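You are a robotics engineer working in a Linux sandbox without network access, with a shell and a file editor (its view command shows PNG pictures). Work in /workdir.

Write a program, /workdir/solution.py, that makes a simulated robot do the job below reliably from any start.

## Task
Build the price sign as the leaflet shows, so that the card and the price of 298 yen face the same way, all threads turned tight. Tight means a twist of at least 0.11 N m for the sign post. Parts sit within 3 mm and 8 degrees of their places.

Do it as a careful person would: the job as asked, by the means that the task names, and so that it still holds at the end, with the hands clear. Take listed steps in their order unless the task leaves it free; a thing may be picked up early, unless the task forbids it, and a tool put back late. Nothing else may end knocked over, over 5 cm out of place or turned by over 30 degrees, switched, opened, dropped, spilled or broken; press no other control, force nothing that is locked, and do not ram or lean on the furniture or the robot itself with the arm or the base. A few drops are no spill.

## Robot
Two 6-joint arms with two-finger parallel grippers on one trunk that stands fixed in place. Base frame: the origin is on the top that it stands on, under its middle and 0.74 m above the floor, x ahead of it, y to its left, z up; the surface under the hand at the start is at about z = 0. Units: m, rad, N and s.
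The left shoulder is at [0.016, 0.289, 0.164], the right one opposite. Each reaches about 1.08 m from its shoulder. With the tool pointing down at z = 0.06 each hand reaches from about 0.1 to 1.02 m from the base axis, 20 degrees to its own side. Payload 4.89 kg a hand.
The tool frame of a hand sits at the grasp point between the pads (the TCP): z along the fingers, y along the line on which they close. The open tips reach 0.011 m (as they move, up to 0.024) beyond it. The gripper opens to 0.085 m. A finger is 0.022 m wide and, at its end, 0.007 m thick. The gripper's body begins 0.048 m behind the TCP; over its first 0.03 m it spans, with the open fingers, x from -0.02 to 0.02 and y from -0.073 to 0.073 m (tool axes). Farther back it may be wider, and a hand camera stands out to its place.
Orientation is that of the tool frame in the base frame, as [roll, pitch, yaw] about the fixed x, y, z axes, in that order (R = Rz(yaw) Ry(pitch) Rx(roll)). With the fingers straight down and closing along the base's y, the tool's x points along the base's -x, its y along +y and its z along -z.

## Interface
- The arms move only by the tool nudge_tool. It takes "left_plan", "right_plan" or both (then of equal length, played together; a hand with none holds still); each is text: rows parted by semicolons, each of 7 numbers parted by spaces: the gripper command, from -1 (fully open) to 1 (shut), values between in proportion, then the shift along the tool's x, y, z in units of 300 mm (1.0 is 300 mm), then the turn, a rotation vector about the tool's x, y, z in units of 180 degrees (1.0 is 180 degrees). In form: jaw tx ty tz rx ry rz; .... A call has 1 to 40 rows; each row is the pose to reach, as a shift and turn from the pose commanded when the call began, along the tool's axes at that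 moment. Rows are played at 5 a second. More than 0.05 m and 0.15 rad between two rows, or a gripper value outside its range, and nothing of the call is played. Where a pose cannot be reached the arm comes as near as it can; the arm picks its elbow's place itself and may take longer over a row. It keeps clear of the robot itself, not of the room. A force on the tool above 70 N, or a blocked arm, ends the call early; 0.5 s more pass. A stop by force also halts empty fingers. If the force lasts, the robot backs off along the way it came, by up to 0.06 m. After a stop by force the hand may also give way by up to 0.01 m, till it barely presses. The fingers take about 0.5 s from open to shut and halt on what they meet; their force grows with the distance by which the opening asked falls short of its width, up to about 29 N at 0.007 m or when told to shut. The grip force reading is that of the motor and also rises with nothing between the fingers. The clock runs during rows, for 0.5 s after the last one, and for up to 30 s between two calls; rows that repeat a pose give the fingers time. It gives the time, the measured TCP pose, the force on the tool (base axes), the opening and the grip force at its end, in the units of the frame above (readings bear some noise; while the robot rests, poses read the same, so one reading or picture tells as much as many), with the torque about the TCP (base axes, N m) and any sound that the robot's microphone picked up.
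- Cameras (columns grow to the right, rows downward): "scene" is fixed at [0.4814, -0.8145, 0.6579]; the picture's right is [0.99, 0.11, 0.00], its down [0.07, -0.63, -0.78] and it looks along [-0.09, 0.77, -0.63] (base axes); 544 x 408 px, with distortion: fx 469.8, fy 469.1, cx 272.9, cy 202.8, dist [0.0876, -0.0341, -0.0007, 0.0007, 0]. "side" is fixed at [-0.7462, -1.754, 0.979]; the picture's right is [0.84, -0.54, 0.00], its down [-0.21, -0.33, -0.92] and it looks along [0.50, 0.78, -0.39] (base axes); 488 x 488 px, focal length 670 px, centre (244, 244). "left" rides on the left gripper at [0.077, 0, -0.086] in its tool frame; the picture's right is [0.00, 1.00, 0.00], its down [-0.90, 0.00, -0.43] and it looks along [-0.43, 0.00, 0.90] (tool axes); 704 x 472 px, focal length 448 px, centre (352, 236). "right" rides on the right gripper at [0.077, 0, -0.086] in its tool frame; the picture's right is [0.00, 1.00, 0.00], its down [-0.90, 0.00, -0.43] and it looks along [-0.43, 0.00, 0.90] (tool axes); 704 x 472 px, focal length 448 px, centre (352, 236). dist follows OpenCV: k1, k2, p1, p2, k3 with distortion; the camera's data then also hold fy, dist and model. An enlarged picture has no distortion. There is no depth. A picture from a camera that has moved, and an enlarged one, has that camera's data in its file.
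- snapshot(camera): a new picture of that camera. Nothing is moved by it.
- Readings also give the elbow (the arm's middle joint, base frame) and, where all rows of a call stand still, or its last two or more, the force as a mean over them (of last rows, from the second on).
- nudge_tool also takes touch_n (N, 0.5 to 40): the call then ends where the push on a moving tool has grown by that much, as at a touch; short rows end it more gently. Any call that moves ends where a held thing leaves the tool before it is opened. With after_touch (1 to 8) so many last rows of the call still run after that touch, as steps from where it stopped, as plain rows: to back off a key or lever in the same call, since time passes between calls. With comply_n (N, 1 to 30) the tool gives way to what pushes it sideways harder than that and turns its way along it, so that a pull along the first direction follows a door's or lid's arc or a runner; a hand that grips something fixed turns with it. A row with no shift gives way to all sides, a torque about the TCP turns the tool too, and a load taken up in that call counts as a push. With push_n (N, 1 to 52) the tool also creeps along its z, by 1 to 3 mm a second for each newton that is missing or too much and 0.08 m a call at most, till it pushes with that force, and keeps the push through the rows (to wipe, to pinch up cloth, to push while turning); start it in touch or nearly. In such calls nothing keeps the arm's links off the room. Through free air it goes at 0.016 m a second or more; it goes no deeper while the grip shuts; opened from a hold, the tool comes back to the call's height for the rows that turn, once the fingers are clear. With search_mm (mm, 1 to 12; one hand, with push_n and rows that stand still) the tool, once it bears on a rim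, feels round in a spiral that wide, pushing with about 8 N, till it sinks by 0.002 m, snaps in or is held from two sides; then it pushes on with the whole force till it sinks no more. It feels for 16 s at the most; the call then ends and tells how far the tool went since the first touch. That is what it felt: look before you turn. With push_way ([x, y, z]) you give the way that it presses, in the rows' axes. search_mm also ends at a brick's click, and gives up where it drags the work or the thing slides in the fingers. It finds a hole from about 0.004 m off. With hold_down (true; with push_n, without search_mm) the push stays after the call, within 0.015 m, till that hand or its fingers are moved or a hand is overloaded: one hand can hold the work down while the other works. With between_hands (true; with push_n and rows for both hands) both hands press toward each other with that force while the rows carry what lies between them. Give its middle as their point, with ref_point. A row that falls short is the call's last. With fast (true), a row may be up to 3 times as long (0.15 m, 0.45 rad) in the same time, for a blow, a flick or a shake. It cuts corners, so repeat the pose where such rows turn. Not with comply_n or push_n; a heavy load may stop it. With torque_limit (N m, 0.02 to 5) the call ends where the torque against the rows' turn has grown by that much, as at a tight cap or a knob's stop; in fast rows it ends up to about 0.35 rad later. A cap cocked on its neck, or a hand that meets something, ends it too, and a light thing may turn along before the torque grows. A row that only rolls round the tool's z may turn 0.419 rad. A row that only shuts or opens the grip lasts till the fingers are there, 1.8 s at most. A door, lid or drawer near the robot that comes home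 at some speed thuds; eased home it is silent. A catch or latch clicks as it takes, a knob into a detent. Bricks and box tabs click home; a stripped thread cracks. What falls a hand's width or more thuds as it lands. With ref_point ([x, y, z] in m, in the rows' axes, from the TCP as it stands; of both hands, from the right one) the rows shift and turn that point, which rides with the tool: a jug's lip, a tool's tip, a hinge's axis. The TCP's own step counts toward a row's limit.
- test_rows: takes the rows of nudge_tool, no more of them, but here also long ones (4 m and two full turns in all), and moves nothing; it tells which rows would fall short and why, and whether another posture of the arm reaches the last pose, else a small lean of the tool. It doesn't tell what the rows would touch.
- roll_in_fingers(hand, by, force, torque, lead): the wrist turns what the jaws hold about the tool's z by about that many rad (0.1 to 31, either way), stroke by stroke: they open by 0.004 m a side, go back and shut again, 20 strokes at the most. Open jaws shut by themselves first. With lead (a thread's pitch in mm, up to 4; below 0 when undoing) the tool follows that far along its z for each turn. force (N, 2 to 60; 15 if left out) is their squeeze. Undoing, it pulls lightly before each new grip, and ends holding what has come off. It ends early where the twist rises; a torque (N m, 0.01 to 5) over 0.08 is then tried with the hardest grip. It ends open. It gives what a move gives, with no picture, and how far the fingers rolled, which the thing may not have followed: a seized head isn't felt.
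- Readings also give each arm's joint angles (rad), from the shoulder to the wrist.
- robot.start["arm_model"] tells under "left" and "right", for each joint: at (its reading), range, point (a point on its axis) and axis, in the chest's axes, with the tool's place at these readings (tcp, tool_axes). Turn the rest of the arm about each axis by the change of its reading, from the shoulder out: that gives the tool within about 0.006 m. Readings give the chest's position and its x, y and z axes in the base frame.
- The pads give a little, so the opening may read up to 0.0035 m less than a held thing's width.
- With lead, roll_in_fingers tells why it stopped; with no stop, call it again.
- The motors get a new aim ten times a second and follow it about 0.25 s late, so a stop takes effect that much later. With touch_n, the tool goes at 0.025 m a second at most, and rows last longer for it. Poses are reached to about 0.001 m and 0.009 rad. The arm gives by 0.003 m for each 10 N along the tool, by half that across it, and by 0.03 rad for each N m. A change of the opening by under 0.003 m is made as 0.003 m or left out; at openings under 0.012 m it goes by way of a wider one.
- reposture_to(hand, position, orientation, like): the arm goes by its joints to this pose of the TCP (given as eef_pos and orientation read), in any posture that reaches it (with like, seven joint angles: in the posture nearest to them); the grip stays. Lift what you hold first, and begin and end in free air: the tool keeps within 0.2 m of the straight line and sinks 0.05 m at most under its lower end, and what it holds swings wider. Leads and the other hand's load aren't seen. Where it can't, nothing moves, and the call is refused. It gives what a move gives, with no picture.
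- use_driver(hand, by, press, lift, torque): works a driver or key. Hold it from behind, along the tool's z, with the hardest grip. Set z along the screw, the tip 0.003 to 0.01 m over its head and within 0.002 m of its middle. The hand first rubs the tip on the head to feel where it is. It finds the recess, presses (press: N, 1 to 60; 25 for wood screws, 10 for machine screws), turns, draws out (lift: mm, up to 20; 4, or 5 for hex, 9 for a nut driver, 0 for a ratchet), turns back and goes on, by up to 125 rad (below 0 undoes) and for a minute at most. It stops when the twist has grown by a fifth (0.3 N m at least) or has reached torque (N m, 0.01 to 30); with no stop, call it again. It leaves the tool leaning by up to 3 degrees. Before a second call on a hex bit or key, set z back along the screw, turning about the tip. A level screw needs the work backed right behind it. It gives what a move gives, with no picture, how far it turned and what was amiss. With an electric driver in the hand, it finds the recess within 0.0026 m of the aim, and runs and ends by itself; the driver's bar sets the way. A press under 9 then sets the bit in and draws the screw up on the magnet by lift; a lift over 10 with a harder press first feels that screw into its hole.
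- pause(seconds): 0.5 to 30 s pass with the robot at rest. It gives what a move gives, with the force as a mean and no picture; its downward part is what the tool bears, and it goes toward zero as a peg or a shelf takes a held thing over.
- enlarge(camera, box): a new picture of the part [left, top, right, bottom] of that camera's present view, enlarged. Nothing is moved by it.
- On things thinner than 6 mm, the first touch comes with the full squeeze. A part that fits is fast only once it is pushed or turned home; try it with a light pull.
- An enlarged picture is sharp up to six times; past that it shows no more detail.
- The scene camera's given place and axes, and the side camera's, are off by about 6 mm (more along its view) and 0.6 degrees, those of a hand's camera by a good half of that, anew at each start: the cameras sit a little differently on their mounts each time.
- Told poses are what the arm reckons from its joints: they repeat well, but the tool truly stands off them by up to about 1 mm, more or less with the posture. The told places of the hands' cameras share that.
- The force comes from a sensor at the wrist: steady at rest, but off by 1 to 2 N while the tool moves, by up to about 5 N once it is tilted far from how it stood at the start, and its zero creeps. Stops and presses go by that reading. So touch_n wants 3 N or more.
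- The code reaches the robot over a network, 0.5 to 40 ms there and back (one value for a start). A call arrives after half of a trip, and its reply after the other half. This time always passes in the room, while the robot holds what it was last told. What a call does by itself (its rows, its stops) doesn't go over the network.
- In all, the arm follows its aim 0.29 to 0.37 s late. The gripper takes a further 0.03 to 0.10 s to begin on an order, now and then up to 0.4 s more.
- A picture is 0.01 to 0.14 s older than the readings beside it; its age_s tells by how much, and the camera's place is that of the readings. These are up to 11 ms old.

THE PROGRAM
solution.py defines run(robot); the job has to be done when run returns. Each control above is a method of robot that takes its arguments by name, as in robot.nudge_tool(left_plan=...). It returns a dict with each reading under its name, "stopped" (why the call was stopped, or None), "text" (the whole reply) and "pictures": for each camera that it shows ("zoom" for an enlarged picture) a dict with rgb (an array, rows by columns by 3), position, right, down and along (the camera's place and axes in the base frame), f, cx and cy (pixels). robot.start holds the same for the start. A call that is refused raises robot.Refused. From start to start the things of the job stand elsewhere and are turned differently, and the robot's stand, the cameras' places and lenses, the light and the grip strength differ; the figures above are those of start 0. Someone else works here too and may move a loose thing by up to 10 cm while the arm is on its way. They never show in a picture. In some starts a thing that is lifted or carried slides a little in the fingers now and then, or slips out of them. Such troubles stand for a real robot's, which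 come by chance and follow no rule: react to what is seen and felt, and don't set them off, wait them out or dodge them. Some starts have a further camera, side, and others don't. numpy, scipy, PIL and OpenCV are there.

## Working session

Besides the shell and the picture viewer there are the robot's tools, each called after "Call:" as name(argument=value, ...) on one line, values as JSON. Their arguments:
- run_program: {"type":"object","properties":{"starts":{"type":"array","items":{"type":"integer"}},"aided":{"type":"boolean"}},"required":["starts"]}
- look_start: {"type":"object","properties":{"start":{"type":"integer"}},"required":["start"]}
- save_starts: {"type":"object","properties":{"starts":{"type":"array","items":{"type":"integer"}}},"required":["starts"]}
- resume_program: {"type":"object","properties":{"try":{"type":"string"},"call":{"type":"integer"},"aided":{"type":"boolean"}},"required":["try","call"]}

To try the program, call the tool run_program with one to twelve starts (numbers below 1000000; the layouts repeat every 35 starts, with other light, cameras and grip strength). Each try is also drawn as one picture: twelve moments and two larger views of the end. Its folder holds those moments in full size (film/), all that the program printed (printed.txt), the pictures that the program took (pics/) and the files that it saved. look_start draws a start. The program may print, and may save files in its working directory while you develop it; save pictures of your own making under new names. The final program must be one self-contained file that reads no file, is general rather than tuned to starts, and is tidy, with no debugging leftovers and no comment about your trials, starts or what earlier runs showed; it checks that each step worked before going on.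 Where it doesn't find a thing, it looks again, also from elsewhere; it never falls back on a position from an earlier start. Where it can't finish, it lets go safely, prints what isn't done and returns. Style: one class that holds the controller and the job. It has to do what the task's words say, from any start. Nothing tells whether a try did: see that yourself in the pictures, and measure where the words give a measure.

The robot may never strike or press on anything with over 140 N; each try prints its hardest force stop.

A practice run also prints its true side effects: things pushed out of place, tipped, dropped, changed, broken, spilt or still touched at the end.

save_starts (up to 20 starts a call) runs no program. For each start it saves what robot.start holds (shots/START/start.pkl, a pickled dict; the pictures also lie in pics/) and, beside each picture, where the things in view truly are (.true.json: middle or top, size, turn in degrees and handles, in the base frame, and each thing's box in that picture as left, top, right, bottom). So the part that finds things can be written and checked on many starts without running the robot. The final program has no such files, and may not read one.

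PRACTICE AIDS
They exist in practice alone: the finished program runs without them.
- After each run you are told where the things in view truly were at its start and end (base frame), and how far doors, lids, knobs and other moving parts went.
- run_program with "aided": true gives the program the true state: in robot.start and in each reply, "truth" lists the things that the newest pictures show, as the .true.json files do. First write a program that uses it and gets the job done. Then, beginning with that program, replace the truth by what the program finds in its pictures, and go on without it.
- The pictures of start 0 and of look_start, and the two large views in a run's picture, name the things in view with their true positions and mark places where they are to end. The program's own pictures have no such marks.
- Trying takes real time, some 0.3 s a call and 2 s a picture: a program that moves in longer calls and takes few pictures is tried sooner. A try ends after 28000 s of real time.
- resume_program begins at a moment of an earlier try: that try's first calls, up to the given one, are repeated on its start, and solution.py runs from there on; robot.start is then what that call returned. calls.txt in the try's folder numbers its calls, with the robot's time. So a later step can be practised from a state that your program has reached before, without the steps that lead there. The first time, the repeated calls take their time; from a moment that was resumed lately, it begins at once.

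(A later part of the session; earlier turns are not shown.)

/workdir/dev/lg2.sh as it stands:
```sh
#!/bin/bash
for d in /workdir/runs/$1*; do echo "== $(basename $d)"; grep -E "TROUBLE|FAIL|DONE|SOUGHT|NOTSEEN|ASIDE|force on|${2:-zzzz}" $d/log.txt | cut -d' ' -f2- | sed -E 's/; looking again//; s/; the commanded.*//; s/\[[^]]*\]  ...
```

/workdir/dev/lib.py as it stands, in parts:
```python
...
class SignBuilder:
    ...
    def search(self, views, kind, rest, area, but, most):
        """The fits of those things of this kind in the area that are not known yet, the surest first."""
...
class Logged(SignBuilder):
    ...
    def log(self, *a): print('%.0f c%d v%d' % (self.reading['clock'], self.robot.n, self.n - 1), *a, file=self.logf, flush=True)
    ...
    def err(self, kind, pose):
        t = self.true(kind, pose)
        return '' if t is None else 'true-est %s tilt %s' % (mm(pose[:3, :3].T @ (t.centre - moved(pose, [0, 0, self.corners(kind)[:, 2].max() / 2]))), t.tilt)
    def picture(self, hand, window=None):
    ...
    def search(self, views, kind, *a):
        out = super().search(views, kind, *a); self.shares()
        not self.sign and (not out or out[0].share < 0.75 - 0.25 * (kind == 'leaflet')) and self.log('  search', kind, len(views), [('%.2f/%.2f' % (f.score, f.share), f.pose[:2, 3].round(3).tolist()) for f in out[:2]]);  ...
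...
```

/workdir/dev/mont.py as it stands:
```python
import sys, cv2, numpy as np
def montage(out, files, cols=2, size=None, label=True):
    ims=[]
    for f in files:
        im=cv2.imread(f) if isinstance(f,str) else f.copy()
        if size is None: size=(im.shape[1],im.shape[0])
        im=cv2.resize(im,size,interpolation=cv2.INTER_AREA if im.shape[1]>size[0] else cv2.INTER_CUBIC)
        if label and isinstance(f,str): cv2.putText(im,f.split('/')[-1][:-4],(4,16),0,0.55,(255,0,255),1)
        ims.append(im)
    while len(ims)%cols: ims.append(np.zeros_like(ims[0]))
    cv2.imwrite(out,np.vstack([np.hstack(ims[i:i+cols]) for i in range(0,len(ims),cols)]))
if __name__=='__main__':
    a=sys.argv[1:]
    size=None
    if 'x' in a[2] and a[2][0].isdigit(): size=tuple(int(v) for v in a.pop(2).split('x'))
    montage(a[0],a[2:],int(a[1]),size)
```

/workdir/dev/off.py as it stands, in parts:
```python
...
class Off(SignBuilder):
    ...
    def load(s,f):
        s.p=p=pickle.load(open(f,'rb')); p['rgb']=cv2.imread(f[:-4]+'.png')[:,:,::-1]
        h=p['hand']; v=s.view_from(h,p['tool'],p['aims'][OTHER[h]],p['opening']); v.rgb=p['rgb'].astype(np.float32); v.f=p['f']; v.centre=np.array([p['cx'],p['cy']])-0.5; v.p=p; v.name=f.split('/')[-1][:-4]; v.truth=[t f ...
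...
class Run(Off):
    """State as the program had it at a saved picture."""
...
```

Call:
run_program(starts=[107,108,112,114,119,122,124,127,129,131,133,136], aided=true)

```text
start 107: the program ran to its end; ended at 1883 s after 657 calls; force stops 0; side effects: none; picture: runs/028_start107/film.png
truly, at the start (base frame, m): spacer tube middle [0.254, 0.071, 0.026], turned -137.0 degrees; spacer tube middle [0.254, -0.061, 0.026], turned -138.0 degrees; red end cap middle [0.478, -0.349, 0.013], turned 105.0 degrees; black price rail middle [0.157, 0.187, 0.011], turned 86.0 degrees; red card rail middle [0.139, -0.096, 0.011], turned -120.0 degrees; yen tile middle [0.319, 0.503, 0.034], turned -84.0 degrees; eight tile middle [0.329, 0.404, 0.034], turned -84.0 degrees; two tile middle [0.334, 0.354, 0.034], turned -84.0 degrees; nine tile middle [0.339, 0.304, 0.034], turned -84.0 degrees; croquette card middle [0.468, 0.393, 0.051], turned -53.0 degrees; orange offer flag middle [0.278, -0.109, 0.033], turned -180.0 degrees; sign post middle [0.471, -0.046, 0.088], turned 86.0 degrees; sign post middle [0.465, -0.126, 0.088], turned 86.0 degrees; price sign leaflet middle [0.639, -0.073, 0.133], turned -84.0 degrees; card rack middle [0.469, 0.394, 0.01], turned -53.0 degrees; peg block middle [0.468, -0.086, 0.012], turned -94.0 degrees
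truly, at the end (base frame, m): spacer tube middle [0.36, 0.216, 0.098], turned -168.0 degrees; red end cap middle [0.359, 0.216, 0.159], turned 56.0 degrees; spacer tube middle [0.36, 0.006, 0.098], turned -138.0 degrees; red end cap middle [0.36, 0.006, 0.159], turned 75.0 degrees; black price rail middle [0.359, 0.111, 0.061], turned 90.0 degrees; red card rail middle [0.36, 0.111, 0.135], turned -90.0 degrees; yen tile middle [0.359, 0.047, 0.084], turned -90.0 degrees; eight tile middle [0.36, 0.09, 0.084], turned -90.0 degrees; two tile middle [0.36, 0.176, 0.084], turned -90.0 degrees; nine tile middle [0.36, 0.133, 0.084], turned -90.0 degrees; croquette card middle [0.471, 0.396, 0.051], turned -53.0 degrees; orange offer flag middle [0.278, -0.109, 0.033], turned -180.0 degrees; sign post middle [0.359, 0.216, 0.086], turned 119.0 degrees; sign post middle [0.36, 0.006, 0.086], turned 90.0 degrees; card rack middle [0.47, 0.394, 0.01], turned -53.0 degrees; sign foot middle [0.359, 0.111, 0.011], turned -90.0 degrees

start 108: the program ran to its end; ended at 1441 s after 526 calls; force stops 0; side effects: none; picture: runs/028_start108/film.png
truly, at the start (base frame, m): spacer tube middle [0.116, -0.267, 0.026], turned -95.0 degrees; red end cap middle [0.295, -0.352, 0.013], turned -152.0 degrees; spacer tube middle [0.266, -0.267, 0.026], turned -77.0 degrees; red end cap middle [0.318, -0.274, 0.013], turned -94.0 degrees; black price rail middle [0.176, -0.096, 0.011], turned -105.0 degrees; red card rail middle [0.266, -0.118, 0.011], turned -95.0 degrees; yen tile middle [0.236, 0.382, 0.034], turned -95.0 degrees; eight tile middle [0.228, 0.282, 0.034], turned -95.0 degrees; two tile middle [0.224, 0.232, 0.034], turned -95.0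 degrees; nine tile middle [0.22, 0.183, 0.034], turned -95.0 degrees; croquette card middle [0.385, 0.273, 0.051], turned -122.0 degrees; orange offer flag middle [0.201, -0.287, 0.033], turned -91.0 degrees; sign post middle [0.383, -0.208, 0.088], turned 90.0 degrees; sign post middle [0.383, -0.288, 0.088], turned 90.0 degrees; price sign leaflet middle [0.614, -0.113, 0.133], turned -92.0 degrees; card rack middle [0.386, 0.273, 0.01], turned -122.0 degrees
truly, at the end (base frame, m): spacer tube middle [0.359, -0.095, 0.098], turned -66.0 degrees; red end cap middle [0.36, -0.095, 0.159], turned -32.0 degrees; spacer tube middle [0.36, 0.115, 0.098], turned -77.0 degrees; red end cap middle [0.36, 0.115, 0.159], turned -5.0 degrees; black price rail middle [0.36, 0.011, 0.061], turned -90.0 degrees; red card rail middle [0.359, 0.01, 0.135], turned -90.0 degrees; yen tile middle [0.36, -0.053, 0.084], turned -90.0 degrees; eight tile middle [0.36, -0.011, 0.084], turned -91.0 degrees; two tile middle [0.36, 0.075, 0.084], turned -90.0 degrees; nine tile middle [0.36, 0.032, 0.084], turned -90.0 degrees; croquette card middle [0.436, 0.226, 0.013], turned -122.0 degrees; orange offer flag middle [0.201, -0.287, 0.033], turned -91.0 degrees; sign post middle [0.36, 0.115, 0.086], turned 120.0 degrees; sign post middle [0.359, -0.095, 0.086], turned 150.0 degrees; card rack middle [0.385, 0.273, 0.01], turned -122.0 degrees; five tile middle [0.237, 0.331, 0.034], turned -96.0 degrees

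start 112: the program ran to its end; ended at 1906 s after 685 calls; force stops 0; side effects: none; picture: runs/028_start112/film.png
truly, at the start (base frame, m): spacer tube middle [0.363, -0.203, 0.026], turned -61.0 degrees; red end cap middle [0.451, -0.025, 0.013], turned 47.0 degrees; spacer tube middle [0.129, -0.288, 0.026], turned -130.0 degrees; red end cap middle [0.321, -0.277, 0.013], turned -124.0 degrees; black price rail middle [0.196, 0.087, 0.011], turned -108.0 degrees; red card rail middle [0.266, -0.103, 0.011], turned -176.0 degrees; yen tile middle [0.289, 0.55, 0.034], turned -80.0 degrees; eight tile middle [0.307, 0.451, 0.034], turned -80.0 degrees; two tile middle [0.315, 0.402, 0.034], turned -80.0 degrees; nine tile middle [0.324, 0.353, 0.034], turned -80.0 degrees; croquette card middle [0.471, 0.398, 0.051], turned -62.0 degrees; orange offer flag middle [0.393, -0.278, 0.033], turned 17.0 degrees; sign post middle [0.433, -0.124, 0.088], turned 95.0 degrees; sign post middle [0.44, -0.204, 0.088], turned 95.0 degrees; price sign leaflet middle [0.628, -0.065, 0.133], turned -94.0 degrees; peg block middle [0.437, -0.164, 0.012], turned -85.0 degrees
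truly, at the end (base frame, m): spacer tube middle [0.359, 0.216, 0.098], turned -61.0 degrees; red end cap middle [0.359, 0.215, 0.159], turned 106.0 degrees; spacer tube middle [0.359, 0.005, 0.098], turned -132.0 degrees; red end cap middle [0.359, 0.006, 0.159], turned -35.0 degrees; black price rail middle [0.36, 0.111, 0.061], turned -90.0 degrees; red card rail middle [0.36, 0.111, 0.135], turned -90.0 degrees; yen tile middle [0.36, 0.046, 0.084], turned -90.0 degrees; eight tile middle [0.359, 0.089, 0.084], turned -90.0 degrees; two tile middle [0.36, 0.175, 0.084], turned -90.0 degrees; nine tile middle [0.36, 0.132, 0.084], turned -90.0 degrees; croquette card middle [0.475, 0.401, 0.051], turned -62.0 degrees; orange offer flag middle [0.393, -0.278, 0.033], turned 17.0 degrees; sign post middle [0.359, 0.215, 0.086], turned 150.0 degrees; sign post middle [0.359, 0.005, 0.086], turned 119.0 degrees; card rack middle [0.474, 0.399, 0.01], turned -62.0 degrees; price sign leaflet middle [0.628, -0.065, 0.133], turned -94.0 degrees

start 114: the program ran to its end; ended at 2412 s after 820 calls; force stops 0; side effects: none; picture: runs/028_start114/film.png
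truly, at the start (base frame, m): spacer tube middle [0.202, -0.014, 0.026], turned 139.0 degrees; red end cap middle [0.315, -0.358, 0.013], turned 141.0 degrees; spacer tube middle [0.192, 0.098, 0.026], turned 144.0 degrees; red end cap middle [0.252, -0.319, 0.013], turned 135.0 degrees; black price rail middle [0.163, 0.254, 0.011], turned 74.0 degrees; red card rail middle [0.27, -0.062, 0.011], turned -88.0 degrees; yen tile middle [0.302, 0.479, 0.034], turned -83.0 degrees; eight tile middle [0.314, 0.38, 0.034], turned -83.0 degrees; two tile middle [0.321, 0.33, 0.034], turned -83.0 degrees; nine tile middle [0.327, 0.28, 0.034], turned -83.0 degrees; croquette card middle [0.517, 0.216, 0.051], turned -124.0 degrees; orange offer flag middle [0.368, -0.391, 0.033], turned -65.0 degrees; sign post middle [0.394, -0.176, 0.088], turned 71.0 degrees; sign post middle [0.368, -0.251, 0.088], turned 71.0 degrees; price sign leaflet middle [0.586, -0.178, 0.133], turned -94.0 degrees; peg block middle [0.381, -0.213, 0.012], turned -109.0 degrees
truly, at the end (base frame, m): spacer tube middle [0.36, -0.045, 0.098], turned 138.0 degrees; red end cap middle [0.36, -0.045, 0.159], turned 111.0 degrees; spacer tube middle [0.359, 0.165, 0.098], turned 143.0 degrees; red end cap middle [0.36, 0.165, 0.159], turned 105.0 degrees; black price rail middle [0.36, 0.061, 0.061], turned 90.0 degrees; red card rail middle [0.36, 0.06, 0.135], turned -90.0 degrees; yen tile middle [0.36, -0.003, 0.084], turned -90.0 degrees; eight tile middle [0.36, 0.039, 0.084], turned -90.0 degrees; two tile middle [0.36, 0.125, 0.084], turned -90.0 degrees; nine tile middle [0.36, 0.083, 0.084], turned -90.0 degrees; croquette card middle [0.589, 0.203, 0.014], turned -120.0 degrees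; orange offer flag middle [0.368, -0.391, 0.033], turned -65.0 degrees; sign post middle [0.36, 0.165, 0.086], turned 90.0 degrees; sign post middle [0.36, -0.045, 0.086], turned 120.0 degrees; sign foot middle [0.36, 0.06, 0.011], turned -90.0 degrees; tile rack middle [0.317, 0.38, 0.01], turned -82.0 degrees

start 119: the program ran to its end; ended at 1629 s after 559 calls; force stops 0; side effects: none; picture: runs/028_start119/film.png
truly, at the start (base frame, m): spacer tube middle [0.265, -0.031, 0.026], turned -109.0 degrees; red end cap middle [0.364, -0.256, 0.013], turned -112.0 degrees; spacer tube middle [0.48, -0.011, 0.026], turned -17.0 degrees; red end cap middle [0.315, -0.497, 0.013], turned -90.0 degrees; black price rail middle [0.11, 0.218, 0.011], turned -124.0 degrees; red card rail middle [0.288, -0.343, 0.011], turned -86.0 degrees; yen tile middle [0.268, 0.344, 0.034], turned -88.0 degrees; eight tile middle [0.272, 0.244, 0.034], turned -88.0 degrees; two tile middle [0.273, 0.194, 0.034], turned -88.0 degrees; nine tile middle [0.275, 0.144, 0.034], turned -88.0 degrees; croquette card middle [0.357, 0.305, 0.051], turned -90.0 degrees; orange offer flag middle [0.412, -0.388, 0.033], turned 55.0 degrees; sign post middle [0.439, -0.218, 0.088], turned 104.0 degrees; sign post middle [0.458, -0.296, 0.088], turned 104.0 degrees; price sign leaflet middle [0.642, -0.189, 0.133], turned -90.0 degrees; peg block middle [0.448, -0.257, 0.012], turned -76.0 degrees
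truly, at the end (base frame, m): spacer tube middle [0.36, -0.095, 0.098], turned -109.0 degrees; red end cap middle [0.359, 0.115, 0.159], turned -142.0 degrees; spacer tube middle [0.359, 0.114, 0.098], turned -46.0 degrees; red end cap middle [0.36, -0.096, 0.159], turned 61.0 degrees; black price rail middle [0.359, 0.009, 0.061], turned -90.0 degrees; red card rail middle [0.359, 0.009, 0.135], turned -90.0 degrees; yen tile middle [0.359, -0.056, 0.084], turned -90.0 degrees; eight tile middle [0.359, -0.012, 0.084], turned -90.0 degrees; two tile middle [0.359, 0.074, 0.084], turned -90.0 degrees; nine tile middle [0.359, 0.031, 0.084], turned -90.0 degrees; croquette card middle [0.36, 0.304, 0.051], turned -90.0 degrees; orange offer flag middle [0.412, -0.388, 0.033], turned 55.0 degrees; sign post middle [0.359, 0.115, 0.086], turned 120.0 degrees; sign post middle [0.36, -0.095, 0.086], turned 91.0 degrees; five tile middle [0.266, 0.294, 0.034], turned -87.0 degrees; tile rack middle [0.269, 0.244, 0.01], turned -87.0 degrees

start 122: the program ran to its end; ended at 3139 s after 947 calls; force stops 1, the hardest at 70 N; side effects: none; picture: runs/028_start122/film.png
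truly, at the start (base frame, m): spacer tube middle [0.046, -0.086, 0.026], turned 167.0 degrees; red end cap middle [0.177, -0.182, 0.013], turned 68.0 degrees; spacer tube middle [0.293, -0.286, 0.026], turned 174.0 degrees; red end cap middle [0.288, -0.065, 0.013], turned -127.0 degrees; black price rail middle [0.054, 0.213, 0.011], turned -39.0 degrees; red card rail middle [0.215, -0.003, 0.011], turned 100.0 degrees; yen tile middle [0.291, 0.49, 0.034], turned -96.0 degrees; eight tile middle [0.281, 0.391, 0.034], turned -96.0 degrees; two tile middle [0.276, 0.341, 0.034], turned -96.0 degrees; nine tile middle [0.271, 0.291, 0.034], turned -96.0 degrees; croquette card middle [0.492, 0.357, 0.051], turned -89.0 degrees; orange offer flag middle [0.095, -0.276, 0.033], turned -87.0 degrees; sign post middle [0.405, -0.084, 0.088], turned 74.0 degrees; sign post middle [0.383, -0.16, 0.088], turned 74.0 degrees; price sign leaflet middle [0.586, -0.061, 0.133], turned -98.0 degrees; peg block middle [0.394, -0.122, 0.012], turned -106.0 degrees
truly, at the end (base frame, m): spacer tube middle [0.311, 0.216, 0.098], turned 165.0 degrees; red end cap middle [0.307, 0.006, 0.159], turned 127.0 degrees; spacer tube middle [0.307, 0.006, 0.098], turned -128.0 degrees; red end cap middle [0.311, 0.216, 0.159], turned -68.0 degrees; black price rail middle [0.309, 0.111, 0.061], turned -91.0 degrees; red card rail middle [0.309, 0.111, 0.135], turned 89.0 degrees; yen tile middle [0.307, 0.047, 0.084], turned -91.0 degrees; eight tile middle [0.308, 0.09, 0.084], turned -91.0 degrees; two tile middle [0.31, 0.176, 0.084], turned -91.0 degrees; nine tile middle [0.309, 0.133, 0.084], turned -91.0 degrees; croquette card middle [0.496, 0.413, 0.051], turned -90.0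 degrees; orange offer flag middle [0.095, -0.276, 0.033], turned -87.0 degrees; sign post middle [0.311, 0.216, 0.086], turned 118.0 degrees; sign post middle [0.307, 0.006, 0.086], turned 90.0 degrees; five tile middle [0.286, 0.439, 0.034], turned -96.0 degrees; tile rack middle [0.281, 0.389, 0.01], turned -96.0 degrees

start 124: the program ran to its end; ended at 2257 s after 701 calls; force stops 0; side effects: none; picture: runs/028_start124/film.png
truly, at the start (base frame, m): spacer tube middle [0.204, -0.088, 0.026], turned -2.0 degrees; red end cap middle [0.525, -0.053, 0.013], turned -177.0 degrees; spacer tube middle [0.149, -0.302, 0.026], turned -34.0 degrees; red end cap middle [0.321, -0.238, 0.013], turned 28.0 degrees; black price rail middle [0.191, 0.078, 0.011], turned 80.0 degrees; red card rail middle [0.268, 0.033, 0.011], turned -88.0 degrees; yen tile middle [0.265, 0.523, 0.034], turned -67.0 degrees; eight tile middle [0.303, 0.43, 0.034], turned -67.0 degrees; two tile middle [0.323, 0.384, 0.034], turned -67.0 degrees; nine tile middle [0.342, 0.338, 0.034], turned -67.0 degrees; croquette card middle [0.503, 0.419, 0.051], turned -81.0 degrees; orange offer flag middle [0.253, -0.279, 0.033], turned 15.0 degrees; sign post middle [0.404, -0.11, 0.088], turned 108.0 degrees; sign post middle [0.429, -0.186, 0.088], turned 108.0 degrees; price sign leaflet middle [0.651, -0.097, 0.133], turned -89.0 degrees; card rack middle [0.504, 0.42, 0.01], turned -81.0 degrees
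truly, at the end (base frame, m): spacer tube middle [0.362, 0.215, 0.098], turned -8.0 degrees; red end cap middle [0.362, 0.216, 0.159], turned -87.0 degrees; spacer tube middle [0.36, 0.005, 0.098], turned -37.0 degrees; red end cap middle [0.36, 0.006, 0.159], turned 118.0 degrees; black price rail middle [0.361, 0.111, 0.061], turned 89.0 degrees; red card rail middle [0.361, 0.11, 0.135], turned -91.0 degrees; yen tile middle [0.36, 0.047, 0.084], turned -91.0 degrees; eight tile middle [0.361, 0.09, 0.084], turned -91.0 degrees; two tile middle [0.362, 0.176, 0.084], turned -91.0 degrees; nine tile middle [0.361, 0.132, 0.084], turned -91.0 degrees; croquette card middle [0.421, 0.322, 0.007], turned -81.0 degrees; orange offer flag middle [0.253, -0.279, 0.033], turned 15.0 degrees; sign post middle [0.362, 0.215, 0.086], turned 153.0 degrees; sign post middle [0.36, 0.005, 0.086], turned 120.0 degrees; sign foot middle [0.361, 0.11, 0.011], turned -90.0 degrees; price sign leaflet middle [0.666, -0.094, 0.133], turned -93.0 degrees

start 127: the program ran to its end; ended at 2208 s after 691 calls; force stops 0; side effects: none; picture: runs/028_start127/film.png
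truly, at the start (base frame, m): spacer tube middle [0.301, -0.322, 0.026], turned 60.0 degrees; red end cap middle [0.369, -0.256, 0.013], turned 89.0 degrees; spacer tube middle [0.186, -0.173, 0.026], turned -113.0 degrees; red end cap middle [0.11, -0.093, 0.013], turned -58.0 degrees; black price rail middle [0.505, 0.183, 0.011], turned -92.0 degrees; red card rail middle [0.249, -0.053, 0.011], turned 97.0 degrees; yen tile middle [0.245, 0.449, 0.034], turned -66.0 degrees; eight tile middle [0.285, 0.357, 0.034], turned -66.0 degrees; two tile middle [0.305, 0.312, 0.034], turned -66.0 degrees; nine tile middle [0.325, 0.266, 0.034], turned -66.0 degrees; croquette card middle [0.432, 0.333, 0.051], turned -93.0 degrees; orange offer flag middle [0.288, -0.243, 0.033], turned 19.0 degrees; sign post middle [0.459, -0.19, 0.088], turned 77.0 degrees; sign post middle [0.44, -0.268, 0.088], turned 77.0 degrees; price sign leaflet middle [0.628, -0.201, 0.133], turned -85.0 degrees; card rack middle [0.434, 0.333, 0.01], turned -93.0 degrees
truly, at the end (base frame, m): spacer tube middle [0.36, -0.044, 0.098], turned 120.0 degrees; red end cap middle [0.36, -0.043, 0.159], turned 179.0 degrees; spacer tube middle [0.36, 0.166, 0.098], turned -113.0 degrees; red end cap middle [0.36, 0.166, 0.159], turned -28.0 degrees; black price rail middle [0.36, 0.062, 0.061], turned -90.0 degrees; red card rail middle [0.36, 0.062, 0.135], turned 90.0 degrees; yen tile middle [0.36, -0.002, 0.084], turned -90.0 degrees; eight tile middle [0.36, 0.04, 0.084], turned -90.0 degrees; two tile middle [0.36, 0.126, 0.084], turned -90.0 degrees; nine tile middle [0.36, 0.083, 0.084], turned -90.0 degrees; croquette card middle [0.434, 0.332, 0.051], turned -92.0 degrees; orange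 offer flag middle [0.288, -0.243, 0.033], turned 19.0 degrees; sign post middle [0.359, 0.166, 0.086], turned 90.0 degrees; sign post middle [0.36, -0.044, 0.086], turned 90.0 degrees; five tile middle [0.265, 0.403, 0.034], turned -68.0 degrees; tile rack middle [0.284, 0.357, 0.01], turned -68.0 degrees

start 129: the program ran to its end; ended at 2139 s after 721 calls; force stops 1, the hardest at 70 N; side effects: none; picture: runs/028_start129/film.png
truly, at the start (base frame, m): spacer tube middle [0.474, -0.126, 0.026], turned -158.0 degrees; red end cap middle [0.112, -0.09, 0.013], turned 104.0 degrees; spacer tube middle [0.395, -0.448, 0.026], turned 172.0 degrees; red end cap middle [0.347, -0.432, 0.013], turned 53.0 degrees; black price rail middle [0.22, 0.1, 0.011], turned -110.0 degrees; red card rail middle [0.116, -0.288, 0.011], turned -11.0 degrees; yen tile middle [0.325, 0.408, 0.034], turned -88.0 degrees; eight tile middle [0.329, 0.308, 0.034], turned -88.0 degrees; two tile middle [0.332, 0.258, 0.034], turned -88.0 degrees; nine tile middle [0.334, 0.208, 0.034], turned -88.0 degrees; croquette card middle [0.54, 0.175, 0.051], turned -99.0 degrees; orange offer flag middle [0.457, -0.076, 0.033], turned -169.0 degrees; sign post middle [0.431, -0.254, 0.088], turned 108.0 degrees; sign post middle [0.456, -0.33, 0.088], turned 108.0 degrees; price sign leaflet middle [0.622, -0.226, 0.133], turned -88.0 degrees; peg block middle [0.443, -0.292, 0.012], turned -72.0 degrees
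truly, at the end (base frame, m): spacer tube middle [0.36, 0.114, 0.098], turned 171.0 degrees; red end cap middle [0.36, 0.115, 0.159], turned 104.0 degrees; spacer tube middle [0.359, -0.096, 0.098], turned -99.0 degrees; red end cap middle [0.359, -0.095, 0.159], turned 172.0 degrees; black price rail middle [0.359, 0.01, 0.061], turned -90.0 degrees; red card rail middle [0.36, 0.009, 0.135], turned 90.0 degrees; yen tile middle [0.359, -0.054, 0.084], turned -90.0 degrees; eight tile middle [0.359, -0.011, 0.084], turned -90.0 degrees; two tile middle [0.359, 0.075, 0.084], turned -90.0 degrees; nine tile middle [0.359, 0.032, 0.084], turned -90.0 degrees; croquette card middle [0.539, 0.156, 0.059], turned -99.0 degrees; orange offer flag middle [0.457, -0.076, 0.033], turned -169.0 degrees; sign post middle [0.36, 0.115, 0.086], turned 119.0 degrees; sign post middle [0.359, -0.095, 0.086], turned 90.0 degrees; sign foot middle [0.36, 0.01, 0.011], turned -90.0 degrees; tile rack middle [0.323, 0.308, 0.01], turned -86.0 degrees

start 131: the program ran to its end; ended at 1636 s after 458 calls; force stops 0; side effects: none; picture: runs/028_start131/film.png
truly, at the start (base frame, m): spacer tube middle [0.342, -0.105, 0.026], turned -179.0 degrees; red end cap middle [0.198, -0.188, 0.013], turned 33.0 degrees; spacer tube middle [0.341, -0.332, 0.026], turned -125.0 degrees; red end cap middle [0.223, -0.404, 0.013], turned -107.0 degrees; black price rail middle [0.163, 0.251, 0.011], turned 115.0 degrees; red card rail middle [0.194, -0.004, 0.011], turned -50.0 degrees; yen tile middle [0.285, 0.464, 0.034], turned -92.0 degrees; eight tile middle [0.282, 0.364, 0.034], turned -92.0 degrees; two tile middle [0.281, 0.314, 0.034], turned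 -92.0 degrees; nine tile middle [0.279, 0.264, 0.034], turned -92.0 degrees; croquette card middle [0.482, 0.279, 0.051], turned -99.0 degrees; orange offer flag middle [0.273, -0.219, 0.033], turned -55.0 degrees; sign post middle [0.414, -0.143, 0.088], turned 89.0 degrees; sign post middle [0.413, -0.223, 0.088], turned 89.0 degrees; price sign leaflet middle [0.623, -0.106, 0.133], turned -81.0 degrees; peg block middle [0.414, -0.183, 0.012], turned -91.0 degrees
truly, at the end (base frame, m): spacer tube middle [0.342, -0.105, 0.026], turned -179.0 degrees; red end cap middle [0.198, -0.188, 0.013], turned 33.0 degrees; spacer tube middle [0.341, -0.332, 0.026], turned -125.0 degrees; red end cap middle [0.223, -0.404, 0.013], turned -107.0 degrees; black price rail middle [0.36, 0.06, 0.061], turned -90.0 degrees; red card rail middle [0.194, -0.004, 0.011], turned -50.0 degrees; yen tile middle [0.287, 0.463, 0.034], turned -92.0 degrees; eight tile middle [0.284, 0.364, 0.034], turned -92.0 degrees; two tile middle [0.36, 0.124, 0.084], turned -89.0 degrees; nine tile middle [0.291, 0.153, 0.018], turned -92.0 degrees; croquette card middle [0.482, 0.279, 0.051], turned -99.0 degrees; orange offer flag middle [0.273, -0.219, 0.033], turned -55.0 degrees; sign post middle [0.359, 0.165, 0.086], turned 121.0 degrees; sign post middle [0.36, -0.045, 0.086], turned 121.0 degrees; tasting cup middle [0.344, -0.73, 0.025], turned 90.0 degrees; tasting cup middle [0.262, -0.73, 0.025], turned 90.0 degrees

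start 133: the program ran to its end; ended at 1127 s after 352 calls; force stops 0; side effects: none; picture: runs/028_start133/film.png
truly, at the start (base frame, m): spacer tube middle [0.403, -0.272, 0.026], turned 100.0 degrees; red end cap middle [0.282, -0.216, 0.013], turned -89.0 degrees; spacer tube middle [0.47, -0.067, 0.026], turned -119.0 degrees; red end cap middle [0.131, -0.278, 0.013], turned 35.0 degrees; black price rail middle [0.233, 0.063, 0.011], turned -85.0 degrees; red card rail middle [0.141, -0.077, 0.011], turned -82.0 degrees; yen tile middle [0.305, 0.436, 0.034], turned -89.0 degrees; eight tile middle [0.307, 0.336, 0.034], turned -89.0 degrees; two tile middle [0.308, 0.286, 0.034], turned -89.0 degrees; nine tile middle [0.31, 0.236, 0.034], turned -89.0 degrees; croquette card middle [0.496, 0.256, 0.051], turned -125.0 degrees; orange offer flag middle [0.215, -0.181, 0.033], turned 1.0 degrees; sign post middle [0.475, -0.193, 0.088], turned 103.0 degrees; sign post middle [0.493, -0.271, 0.088], turned 103.0 degrees; price sign leaflet middle [0.654, -0.251, 0.133], turned -93.0 degrees; peg block middle [0.484, -0.232, 0.012], turned -77.0 degrees
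truly, at the end (base frame, m): spacer tube middle [0.403, -0.272, 0.026], turned 100.0 degrees; red end cap middle [0.282, -0.216, 0.013], turned -89.0 degrees; spacer tube middle [0.47, -0.067, 0.026], turned -119.0 degrees; red end cap middle [0.131, -0.278, 0.013], turned 35.0 degrees; black price rail middle [0.36, 0.01, 0.061], turned -90.0 degrees; red card rail middle [0.141, -0.077, 0.011], turned -82.0 degrees; yen tile middle [0.304, 0.437, 0.034], turned -88.0 degrees; eight tile middle [0.308, 0.288, 0.034], turned -88.0 degrees; two tile middle [0.359, 0.074, 0.084], turned -90.0 degrees; nine tile middle [0.359, 0.031, 0.084], turned -90.0 degrees; croquette card middle [0.499, 0.254, 0.051], turned -125.0 degrees; orange offer flag middle [0.215, -0.181, 0.033], turned 1.0 degrees; sign post middle [0.36, 0.115, 0.086], turned 109.0 degrees; sign post middle [0.36, -0.095, 0.086], turned 91.0 degrees; tile rack middle [0.307, 0.337, 0.01], turned -88.0 degrees; five tile middle [0.305, 0.387, 0.034], turned -88.0 degrees

start 136: the program ran to its end; ended at 2307 s after 722 calls; force stops 0; side effects: none; picture: runs/028_start136/film.png
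truly, at the start (base frame, m): spacer tube middle [0.471, -0.15, 0.026], turned 85.0 degrees; red end cap middle [0.155, -0.214, 0.013], turned -93.0 degrees; spacer tube middle [0.331, -0.227, 0.026], turned 89.0 degrees; red end cap middle [0.164, -0.283, 0.013], turned 48.0 degrees; black price rail middle [0.454, 0.091, 0.011], turned 95.0 degrees; red card rail middle [0.173, 0.026, 0.011], turned 96.0 degrees; yen tile middle [0.349, 0.448, 0.034], turned -92.0 degrees; eight tile middle [0.346, 0.348, 0.034], turned -92.0 degrees; two tile middle [0.344, 0.298, 0.034], turned -92.0 degrees; nine tile middle [0.343, 0.248, 0.034], turned -92.0 degrees; croquette card middle [0.436, 0.342, 0.051], turned -84.0 degrees; orange offer flag middle [0.359, -0.363, 0.033], turned -42.0 degrees; sign post middle [0.442, -0.223, 0.088], turned 91.0 degrees; sign post middle [0.443, -0.303, 0.088], turned 91.0 degrees; price sign leaflet middle [0.628, -0.272, 0.133], turned -93.0 degrees; card rack middle [0.437, 0.342, 0.01], turned -84.0 degrees
truly, at the end (base frame, m): spacer tube middle [0.361, 0.116, 0.098], turned 114.0 degrees; red end cap middle [0.361, 0.116, 0.159], turned -124.0 degrees; spacer tube middle [0.358, -0.094, 0.098], turned 148.0 degrees; red end cap middle [0.359, -0.094, 0.159], turned 46.0 degrees; black price rail middle [0.359, 0.012, 0.061], turned 89.0 degrees; red card rail middle [0.36, 0.011, 0.135], turned 89.0 degrees; yen tile middle [0.358, -0.052, 0.084], turned -91.0 degrees; eight tile middle [0.359, -0.01, 0.084], turned -91.0 degrees; two tile middle [0.36, 0.076, 0.084], turned -91.0 degrees; nine tile middle [0.359, 0.033, 0.084], turned -91.0 degrees; croquette card middle [0.493, 0.331, 0.015], turned -89.0 degrees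; orange offer flag middle [0.359, -0.363, 0.033], turned -42.0 degrees; sign post middle [0.361, 0.116, 0.086], turned 120.0 degrees; sign post middle [0.358, -0.094, 0.086], turned 88.0 degrees; card rack middle [0.437, 0.342, 0.01], turned -85.0 degrees; five tile middle [0.346, 0.398, 0.034], turned -89.0 degrees
```

```bash
cd /workdir/dev; for s in 131 133; do N=26 W=130 ./lg2.sh 028_start$s 'PUTDOWN'; done; grep -h footcheck ../runs/028*/log.txt | cut -d' ' -f6- | sort | sed -n '1,4p;$p'
```

```text
== 028_start131
v31   INSERT FAILED
v33   INSERT FAILED
v37   INSERT FAILED
v37 ! black rail: the black rail does not go into its place
v40 SOUGHT black rail -> [ 0.478 -0.399  0.   ] up 1.00 te [1.2 -0.3 -0.0] tilt 0
v47 ! tile 2: DROPPED row 12 from 0.25
v49 SOUGHT tile 2 -> [0.33  0.401 0.   ] up 1.00 te [-6.9 -0.9 -10.0] tilt 90
v50 grasp tile 2 left tilt 126 w36 lean 54 gap 0.007 ASIDE
v52 ! tile 2: the fingers met something on their way to the tile 2
v54 SOUGHT tile 2 -> [0.32  0.379 0.012] up 0.00 te [0.3 -0.7 1.1] tilt 90
v55 grasp tile 2 left tilt 90 w56 lean 5 gap 0.006 ASIDE
v59 grasp tile 2 left tilt 54 w36 lean 36 gap 0.022 ASIDE
v65 grasp tile 2 left tilt 126 w36 lean 54 gap -0.000 ASIDE
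v68 ! tile 2: there is no room to set the tile 2 down
v69   PUTDOWN
v72 SOUGHT tile 2 -> [0.276 0.08  0.002] up 0.00 te [-0.3 -0.5 -0.1] tilt 90
v73 grasp tile 2 left tilt 54 w36 lean 36 gap 0.017 ASIDE
v84 ! tile 9: DROPPED row 9 from 0.20
v87 SOUGHT tile 9 -> [0.293 0.181 0.018] up -0.00 te [-0.1 -0.4 0.2] tilt 90
v88 grasp tile 9 left tilt 54 w5 lean 36 gap 0.001 ASIDE
v90 ! tile 9: the fingers met something on their way to the tile 9
v93 SOUGHT tile 9 -> [0.293 0.181 0.017] up 0.01 te [-1.2 -0.6 0.1] tilt 90
v94 grasp tile 9 left tilt 54 w5 lean 36 gap -0.000 ASIDE
v96 ! tile 9: the fingers met something on their way to the tile 9
v99 SOUGHT tile 9 -> [0.293 0.181 0.017] up 0.00 te [-1.2 -0.5 0.1] tilt 90
v100 grasp tile 9 left tilt 54 w5 lean 36 gap 0.000 ASIDE
== 028_start133
v34 ! tile 2: DROPPED row 6 from 0.24
v36 SOUGHT tile 2 -> [0.307 0.286 0.006] up 1.00 on tile rack te [-0.4 0.6 -0.0] tilt 0
v43 ! tile 9: DROPPED row 2 from 0.13
v46 SOUGHT tile 9 -> [0.308 0.236 0.006] up 1.00 on tile rack te [0.1 0.3 -0.0] tilt 0
v53 ! tile 8: DROPPED row 12 from 0.25
v57 SOUGHT tile 8 -> [0.286 0.269 0.021] up -0.36 te [-0.5 -1.6 -1.1] tilt 112
v58 grasp tile 8 left tilt 117 w36 lean 6 gap 0.015 ASIDE
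v62 ! tile 8: NGT  the held thing left the tool
v65 SOUGHT tile 8 -> [ 0.236  0.052 -0.   ] up 0.00 te [0.6 -3.2 -0.7] tilt 90
v66 grasp tile 8 left tilt 90 w56 lean 0 gap 0.021 ASIDE
v70 grasp tile 8 right tilt 54 w36 lean 36 gap 0.022 ASIDE
v73 ! tile 8: NGT  the held thing left the tool
v76 SOUGHT tile 8 -> [0.239 0.034 0.002] up 0.00 te [0.8 -0.5 -0.1] tilt 90
v77 grasp tile 8 right tilt 54 w36 lean 36 gap 0.022 ASIDE
v82 ! tile 8: the right arm finds no way there
v82 ! Giving up: the tile 8 could not be mounted.
v82 ! Not done: tile 8, tile yen, tube, tube, red rail, cap, cap, card, flag.
v82 DONE cpu 358
footcheck 0.48/145 [1.6 -0.3]
footcheck 0.49/87 [-0.0 2.1]
footcheck 0.53/82 [0.6 1.2]
footcheck 0.54/81 [-0.1 1.3]
footcheck 0.95/159 [-1.5 -0.1]
```

```bash
cd /workdir/dev; for d in ../runs/028*; do echo "== ${d##*_}"; grep -E "TROUBLE|force on|PUTDOWN|FAILED" $d/log.txt | grep -v DROPPED | cut -d' ' -f3- | sed -E 's/; the commanded.*//; s/TROUBLE/!/' | cut -c1-110 | head -12; done | grep -A12 -E "start(107|108|112|114|119|122|124|127|129|136)" | grep -v -A0 "xxxx" | awk '/== start(131|133)/{skip=1;next} /==/{skip=0} !skip'
```

```text
== start107
v62 ! tile 9: the tile 9 is not between the fingers
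v88 ! tile 8: there is no room to set the tile 8 down
v89   PUTDOWN
v107 ! tile yen: the print on the tile cannot be read
== start108
v43 ! tile 2: there is no room to set the tile 2 down
v44   PUTDOWN
== start112
v44 ! tile 2: there is no room to set the tile 2 down
v45   PUTDOWN
v74 ! tile 9: the right arm did not get there (out of reach)
v76   PUTDOWN
v107 ! tile yen: there is no room to set the tile yen down
v108   PUTDOWN
== start114
v62 ! tile 9: the left arm did not get there (out of reach)
v64   PUTDOWN
v85 ! tile 9: there is no room to set the tile 9 down
v86   PUTDOWN
v107 ! tile 9: the left arm did not get there (out of reach)
v109   PUTDOWN
v124 ! tile 9: the left arm did not get there (out of reach)
v126   PUTDOWN
v149 ! tile 8: the tile 8 did not stay in its place
== start119
v60 ! tile 8: the print on the tile cannot be read
v73 ! tile yen: the tile yen is not between the fingers
v91 ! tile yen: the left arm did not get there (out of reach)
v93   PUTDOWN
v101 ! tile yen: the left arm did not get there (out of reach)
== start122
v39 ! tile 2: the fingers met something on their way to the tile 2
v59   STOP stopped in row 5 (left hand): the force on the tool passed its limit at 70 N (the readings are from
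v59 ! tile 2: the left arm did not get there (stopped in row 5 (left hand): the force on the tool passed its l
v61   PUTDOWN
v99 ! tile 9: the tile 9 is not between the fingers
v120 ! tile 9: the left arm did not get there (out of reach)
v148 ! tile 8: the print on the tile cannot be read
v155 ! tile 8: the print on the tile cannot be read
v167 ! tile 8: there is no room to set the tile 8 down
v168   PUTDOWN
v196 ! tile yen: there is no room to set the tile yen down
v197   PUTDOWN
== start124
v41 ! tile 2: there is no room to set the tile 2 down
v42   PUTDOWN
v75 ! tile 9: there is no room to set the tile 9 down
v76   PUTDOWN
v92   INSERT FAILED
v94   INSERT FAILED
v98 ! tile 9: the tile 9 sits too far askew in the fingers
v110 ! tile 9: there is no room to set the tile 9 down
v111   PUTDOWN
v141 ! tile yen: the left arm did not get there (stopped in row 6 (left hand): the held thing left the tool
== start127
v67 ! tile 9: the print on the tile cannot be read
v77 ! tile 9: the left arm did not get there (stopped in row 4 (left hand): the held thing left the tool
v88 ! tile 9: the left arm did not get there (stopped in row 3 (left hand): the held thing left the tool
v93 ! tile 9: the left arm did not get there (stopped in row 4 (left hand): the held thing left the tool
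v100 ! tile 9: the left arm did not get there (out of reach)
v136 ! tile yen: there is no room to set the tile yen down
v137   PUTDOWN
== start129
v42 ! tile 2: there is no room to set the tile 2 down
v43   PUTDOWN
v72 ! tile 9: the left arm did not get there (out of reach)
v74   PUTDOWN
v110 ! tile 8: the left arm did not get there (out of reach)
v112   PUTDOWN
v164   STOP stopped in row 1 (left hand): the force on the tool passed its limit at 70 N (the readings are fro
== start136
v56 ! tile 9: the tile 9 is not between the fingers
v65 ! tile 9: the tile 9 is not between the fingers
v102 ! tile 9: the tile 9 is not between the fingers
v117 ! tile 9: no hand gets at the tile 9
v123 ! tile 9: there is no room to set the tile 9 down
v124   PUTDOWN
```

```bash
cd /workdir/runs; show(){ grep -B$3 -m$4 "$2" 028_start$1/log.txt | tail -n $(($3+1)) | cut -d' ' -f2- | sed -E 's/true-est/te/' | cut -c1-140; echo; }; show 112 "out of reach" 5 1; show 114 "out of reach" 4 1; show 119 "out of reach" 4 1;  show 122 "force on" 7 1; show 129 "force on" 7 1; sed -n 1,3p 028_start112/calls.txt | cut -c1-300
```

```text
c338 v70 grasp tile 9 right tilt 126 w36 lean 54 gap 0.011 ASIDE
c340 v71   look ok 0.98/45 0.86/45 1.00/45 [-1.5 -0.7] te [0.5 0.4 0.1] tilt 180
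c342 v72   look ok 0.98/45 0.75/45 0.96/45 [0.4 -0.0] te [0.1 0.4 0.1] tilt 180
c346 v73   load 1.00/42 [0.0 -2.1] 0.0deg te [0.2 -0.2 2.4] tilt 180
c349 v74   load 1.00/40 [0.0 0.8] -0.0deg te [-0.7 -0.0 -0.7] tilt 90
c352 v74 TROUBLE tile 9: the right arm did not get there (out of reach)

c294 v59   look ok 0.94/45 1.00/45 0.98/45 [-0.7 -1.7] te [0.8 1.1 0.1] tilt 180
c296 v60   look ok 1.00/45 0.98/45 1.00/45 [0.6 0.1] te [0.2 1.0 0.1] tilt 180
c300 v61   load 1.00/41 [0.0 -1.4] 0.0deg te [0.1 -0.8 1.2] tilt 180
c302 v62   load 1.00/41 [0.0 1.7] -0.0deg te [0.0 0.3 -1.1] tilt 90
c305 v62 TROUBLE tile 9: the left arm did not get there (out of reach)

c353 v88   look ok 0.76/47 0.80/47 0.76/47 [0.6 0.5] te [-0.8 -1.9 -0.0] tilt 180
c355 v89   look ok 0.64/47 0.96/47 0.64/47 [-0.3 -0.7] te [-0.5 -1.2 -0.0] tilt 180
c359 v90   load 1.00/40 [-0.0 0.3] -0.0deg te [-0.5 1.4 -0.1] tilt 180
c361 v91   load 1.00/42 [-0.0 0.4] -0.0deg te [-0.3 0.3 -0.4] tilt 90
c364 v91 TROUBLE tile yen: the left arm did not get there (out of reach)

c239 v54   FELT [0.7 2.3 -15.5] 
c244 v55 read 1.00/45 [0.22]
c244 v55 grasp tile 2 left tilt 126 w36 lean 54 gap 0.011 ASIDE
c246 v56   look ok 1.00/45 0.98/45 0.96/45 [-0.5 -1.8] te [-0.1 -0.4 0.0] tilt 180
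c248 v57   look ok 1.00/45 0.98/45 0.91/45 [-0.3 0.2] te [0.2 -0.6 0.0] tilt 180
c252 v58   load 1.00/44 [0.0 -1.5] -0.0deg te [0.0 0.7 1.7] tilt 179
c254 v59   load 1.00/42 [0.0 -1.0] -0.0deg te [-0.7 0.5 0.5] tilt 89
c255 v59   STOP stopped in row 5 (left hand): the force on the tool passed its limit at 70 N (the readings are from after the 

c632 v160   look ok 1.00/70 [0.4 0.2] te [-0.4 -0.7 -0.0] tilt 0
c636 v161   load 1.00/26 [0.1 -1.0] -0.2deg te [0.1 -0.6 1.2] tilt 0
c638 v162   load 1.00/26 [0.1 -1.2] -0.2deg te [-0.6 0.1 1.3] tilt 0
c640 v162   lowered 4 left -0.2 
c642 v162 grasp red rail left tilt 0 w17 lean 0 gap 0.025 direct
c646 v163   look ok 0.89/95 [1.0 -0.6] te [-1.0 0.6 0.0] tilt 0
c648 v164   look ok 1.00/63 [-0.2 0.4] te [-0.8 0.1 0.0] tilt 0
c650 v164   STOP stopped in row 1 (left hand): the force on the tool passed its limit at 70 N (the readings are from after the 

1 1.9 s nudge_tool
2 4.0 s nudge_tool
3 7.4 s nudge_tool
```

```bash
cd /workdir/runs; python3 - <<'E'
import glob,re,collections
C=collections.defaultdict(collections.Counter)
for d in sorted(glob.glob('028_*')):
    cur=None; last=''
    for l in open(d+'/log.txt'):
        w=l.split()
        m=re.search(r'look ok.*tilt (\d+)',l)
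        if m and cur and cur[1] is None: cur[1]=int(m.group(1))
        ev=None
        if ' grasp ' in l: ev='ok'
        elif 'TROUBLE' in l: ev='ok' if 'DROPPED' in l else next((k for k in ('left the tool','not between','met something','no room','out of reach','force on','cannot be read','askew','not stay') if k in l),'other')
        if ev and cur:
            C[(cur[0],cur[1] and int(round(cur[1]/22.5)*22.5))][ev]+=1; cur=None
        m=re.search(r'grasp tile \S+ \S+ tilt (\d+) (w\d+) lean (\d+)',l)
        if m: cur=['%s tilt%s lean%d'%(m.group(2),m.group(1),round(int(m.group(3))/9)*9),None]
for k in sorted(C,key=str): 
    if not (k[0].startswith('w5 ') and not k[1]): print(k,dict(C[k]))
E
```

```text
('w36 tilt108 lean18', 90) {'ok': 1}
('w36 tilt108 lean9', 112) {'ok': 1}
('w36 tilt117 lean0', 112) {'ok': 1}
('w36 tilt117 lean9', 112) {'left the tool': 1}
('w36 tilt126 lean36', 157) {'no room': 1}
('w36 tilt126 lean54', 0) {'ok': 3, 'other': 1}
('w36 tilt126 lean54', 180) {'out of reach': 9, 'no room': 4, 'force on': 1}
('w36 tilt126 lean54', 90) {'met something': 1}
('w36 tilt126 lean54', None) {'ok': 2}
('w36 tilt135 lean45', 0) {'ok': 1}
('w36 tilt144 lean36', 180) {'no room': 1}
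('w36 tilt27 lean63', 90) {'ok': 1}
('w36 tilt45 lean45', 90) {'ok': 2}
('w36 tilt54 lean36', 90) {'ok': 44, 'out of reach': 1, 'askew': 1, 'left the tool': 3, 'other': 1}
('w36 tilt54 lean54', 112) {'not between': 1, 'ok': 1}
('w36 tilt54 lean9', 112) {'ok': 1}
('w36 tilt81 lean9', 67) {'ok': 1}
('w36 tilt81 lean9', 90) {'ok': 1}
('w36 tilt90 lean9', 90) {'ok': 1}
('w5 tilt108 lean45', 67) {'no room': 1}
('w5 tilt180 lean0', 180) {'no room': 1}
('w5 tilt24 lean9', 22) {'ok': 1}
('w5 tilt54 lean36', 90) {'met something': 6}
('w5 tilt9 lean9', 22) {'ok': 1}
('w56 tilt90 lean0', 90) {'ok': 6, 'not between': 1}
('w56 tilt90 lean18', 90) {'met something': 1, 'ok': 1}
('w56 tilt90 lean36', 90) {'no room': 1}
('w56 tilt90 lean45', 90) {'ok': 1}
('w56 tilt90 lean9', 90) {'ok': 2}
```

```bash
cd /workdir/dev; sed -n '/v160 /,/v167 /p' ../runs/028_start129/log.txt | cut -c1-230 | sed -E 's/true-est/te/' | tail -n 12; grep -n "leaflet" ../runs/028_start124/printed.txt | head -3; python3 - <<'E'
from off import *
import pickle
R=Run('028_start124'); last=None
for f in R.files:
    p=pickle.load(open(f,'rb')); t=[x for x in p['truth'] if 'leaflet' in x['name']]
    if t:
        c=(np.round(t[0]['centre'],3).tolist(),round(t[0]['yaw']))
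        if c!=last: print(f.split('/')[-1],c,p['hand'],'prev',prevf if last else '')
        last=c; prevf=f.split('/')[-1]
E
rm -f m1.png; python3 mont.py m1.png 2 ../runs/028_start129/v163*.png ../runs/028_start129/v164*.png
```

```text
1959 c636 v161   load 1.00/26 [0.1 -1.0] -0.2deg te [0.1 -0.6 1.2] tilt 0
1967 c638 v162   load 1.00/26 [0.1 -1.2] -0.2deg te [-0.6 0.1 1.3] tilt 0
1972 c640 v162   lowered 4 left -0.2 
1976 c642 v162 grasp red rail left tilt 0 w17 lean 0 gap 0.025 direct
1988 c646 v163   look ok 0.89/95 [1.0 -0.6] te [-1.0 0.6 0.0] tilt 0
1990 c648 v164   look ok 1.00/63 [-0.2 0.4] te [-0.8 0.1 0.0] tilt 0
1994 c650 v164   STOP stopped in row 1 (left hand): the force on the tool passed its limit at 70 N (the readings are from after the 
2000 c653 v165   load 1.00/36 [0.2 -2.0] -0.9deg te [0.0 -0.4 2.6] tilt 0
2000 c653 v165   confirm foot ok 0.98/113 w1.00 doubt [0.0 0.1] [-0.9 -0.5] te [-0.2 0.9 0.5] tilt 0
2012 c656 v166   side 0.82/115 [0.2 -0.4] 0.2deg te [-0.8 0.4 0.3] tilt 0
2029 c661 v166   lowered 5 left -0.4 
2032 c664 v167   SEAT red rail 0.92/91 [-0.6 -0.7 -0.6] te [-0.8 -0.9 0.0] tilt 0
v003_survey.pkl ([0.651, -0.097, 0.133], -89) right prev 
v169_cap_look.pkl ([0.666, -0.094, 0.133], -93) right prev v073_tile9_look.pkl
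```

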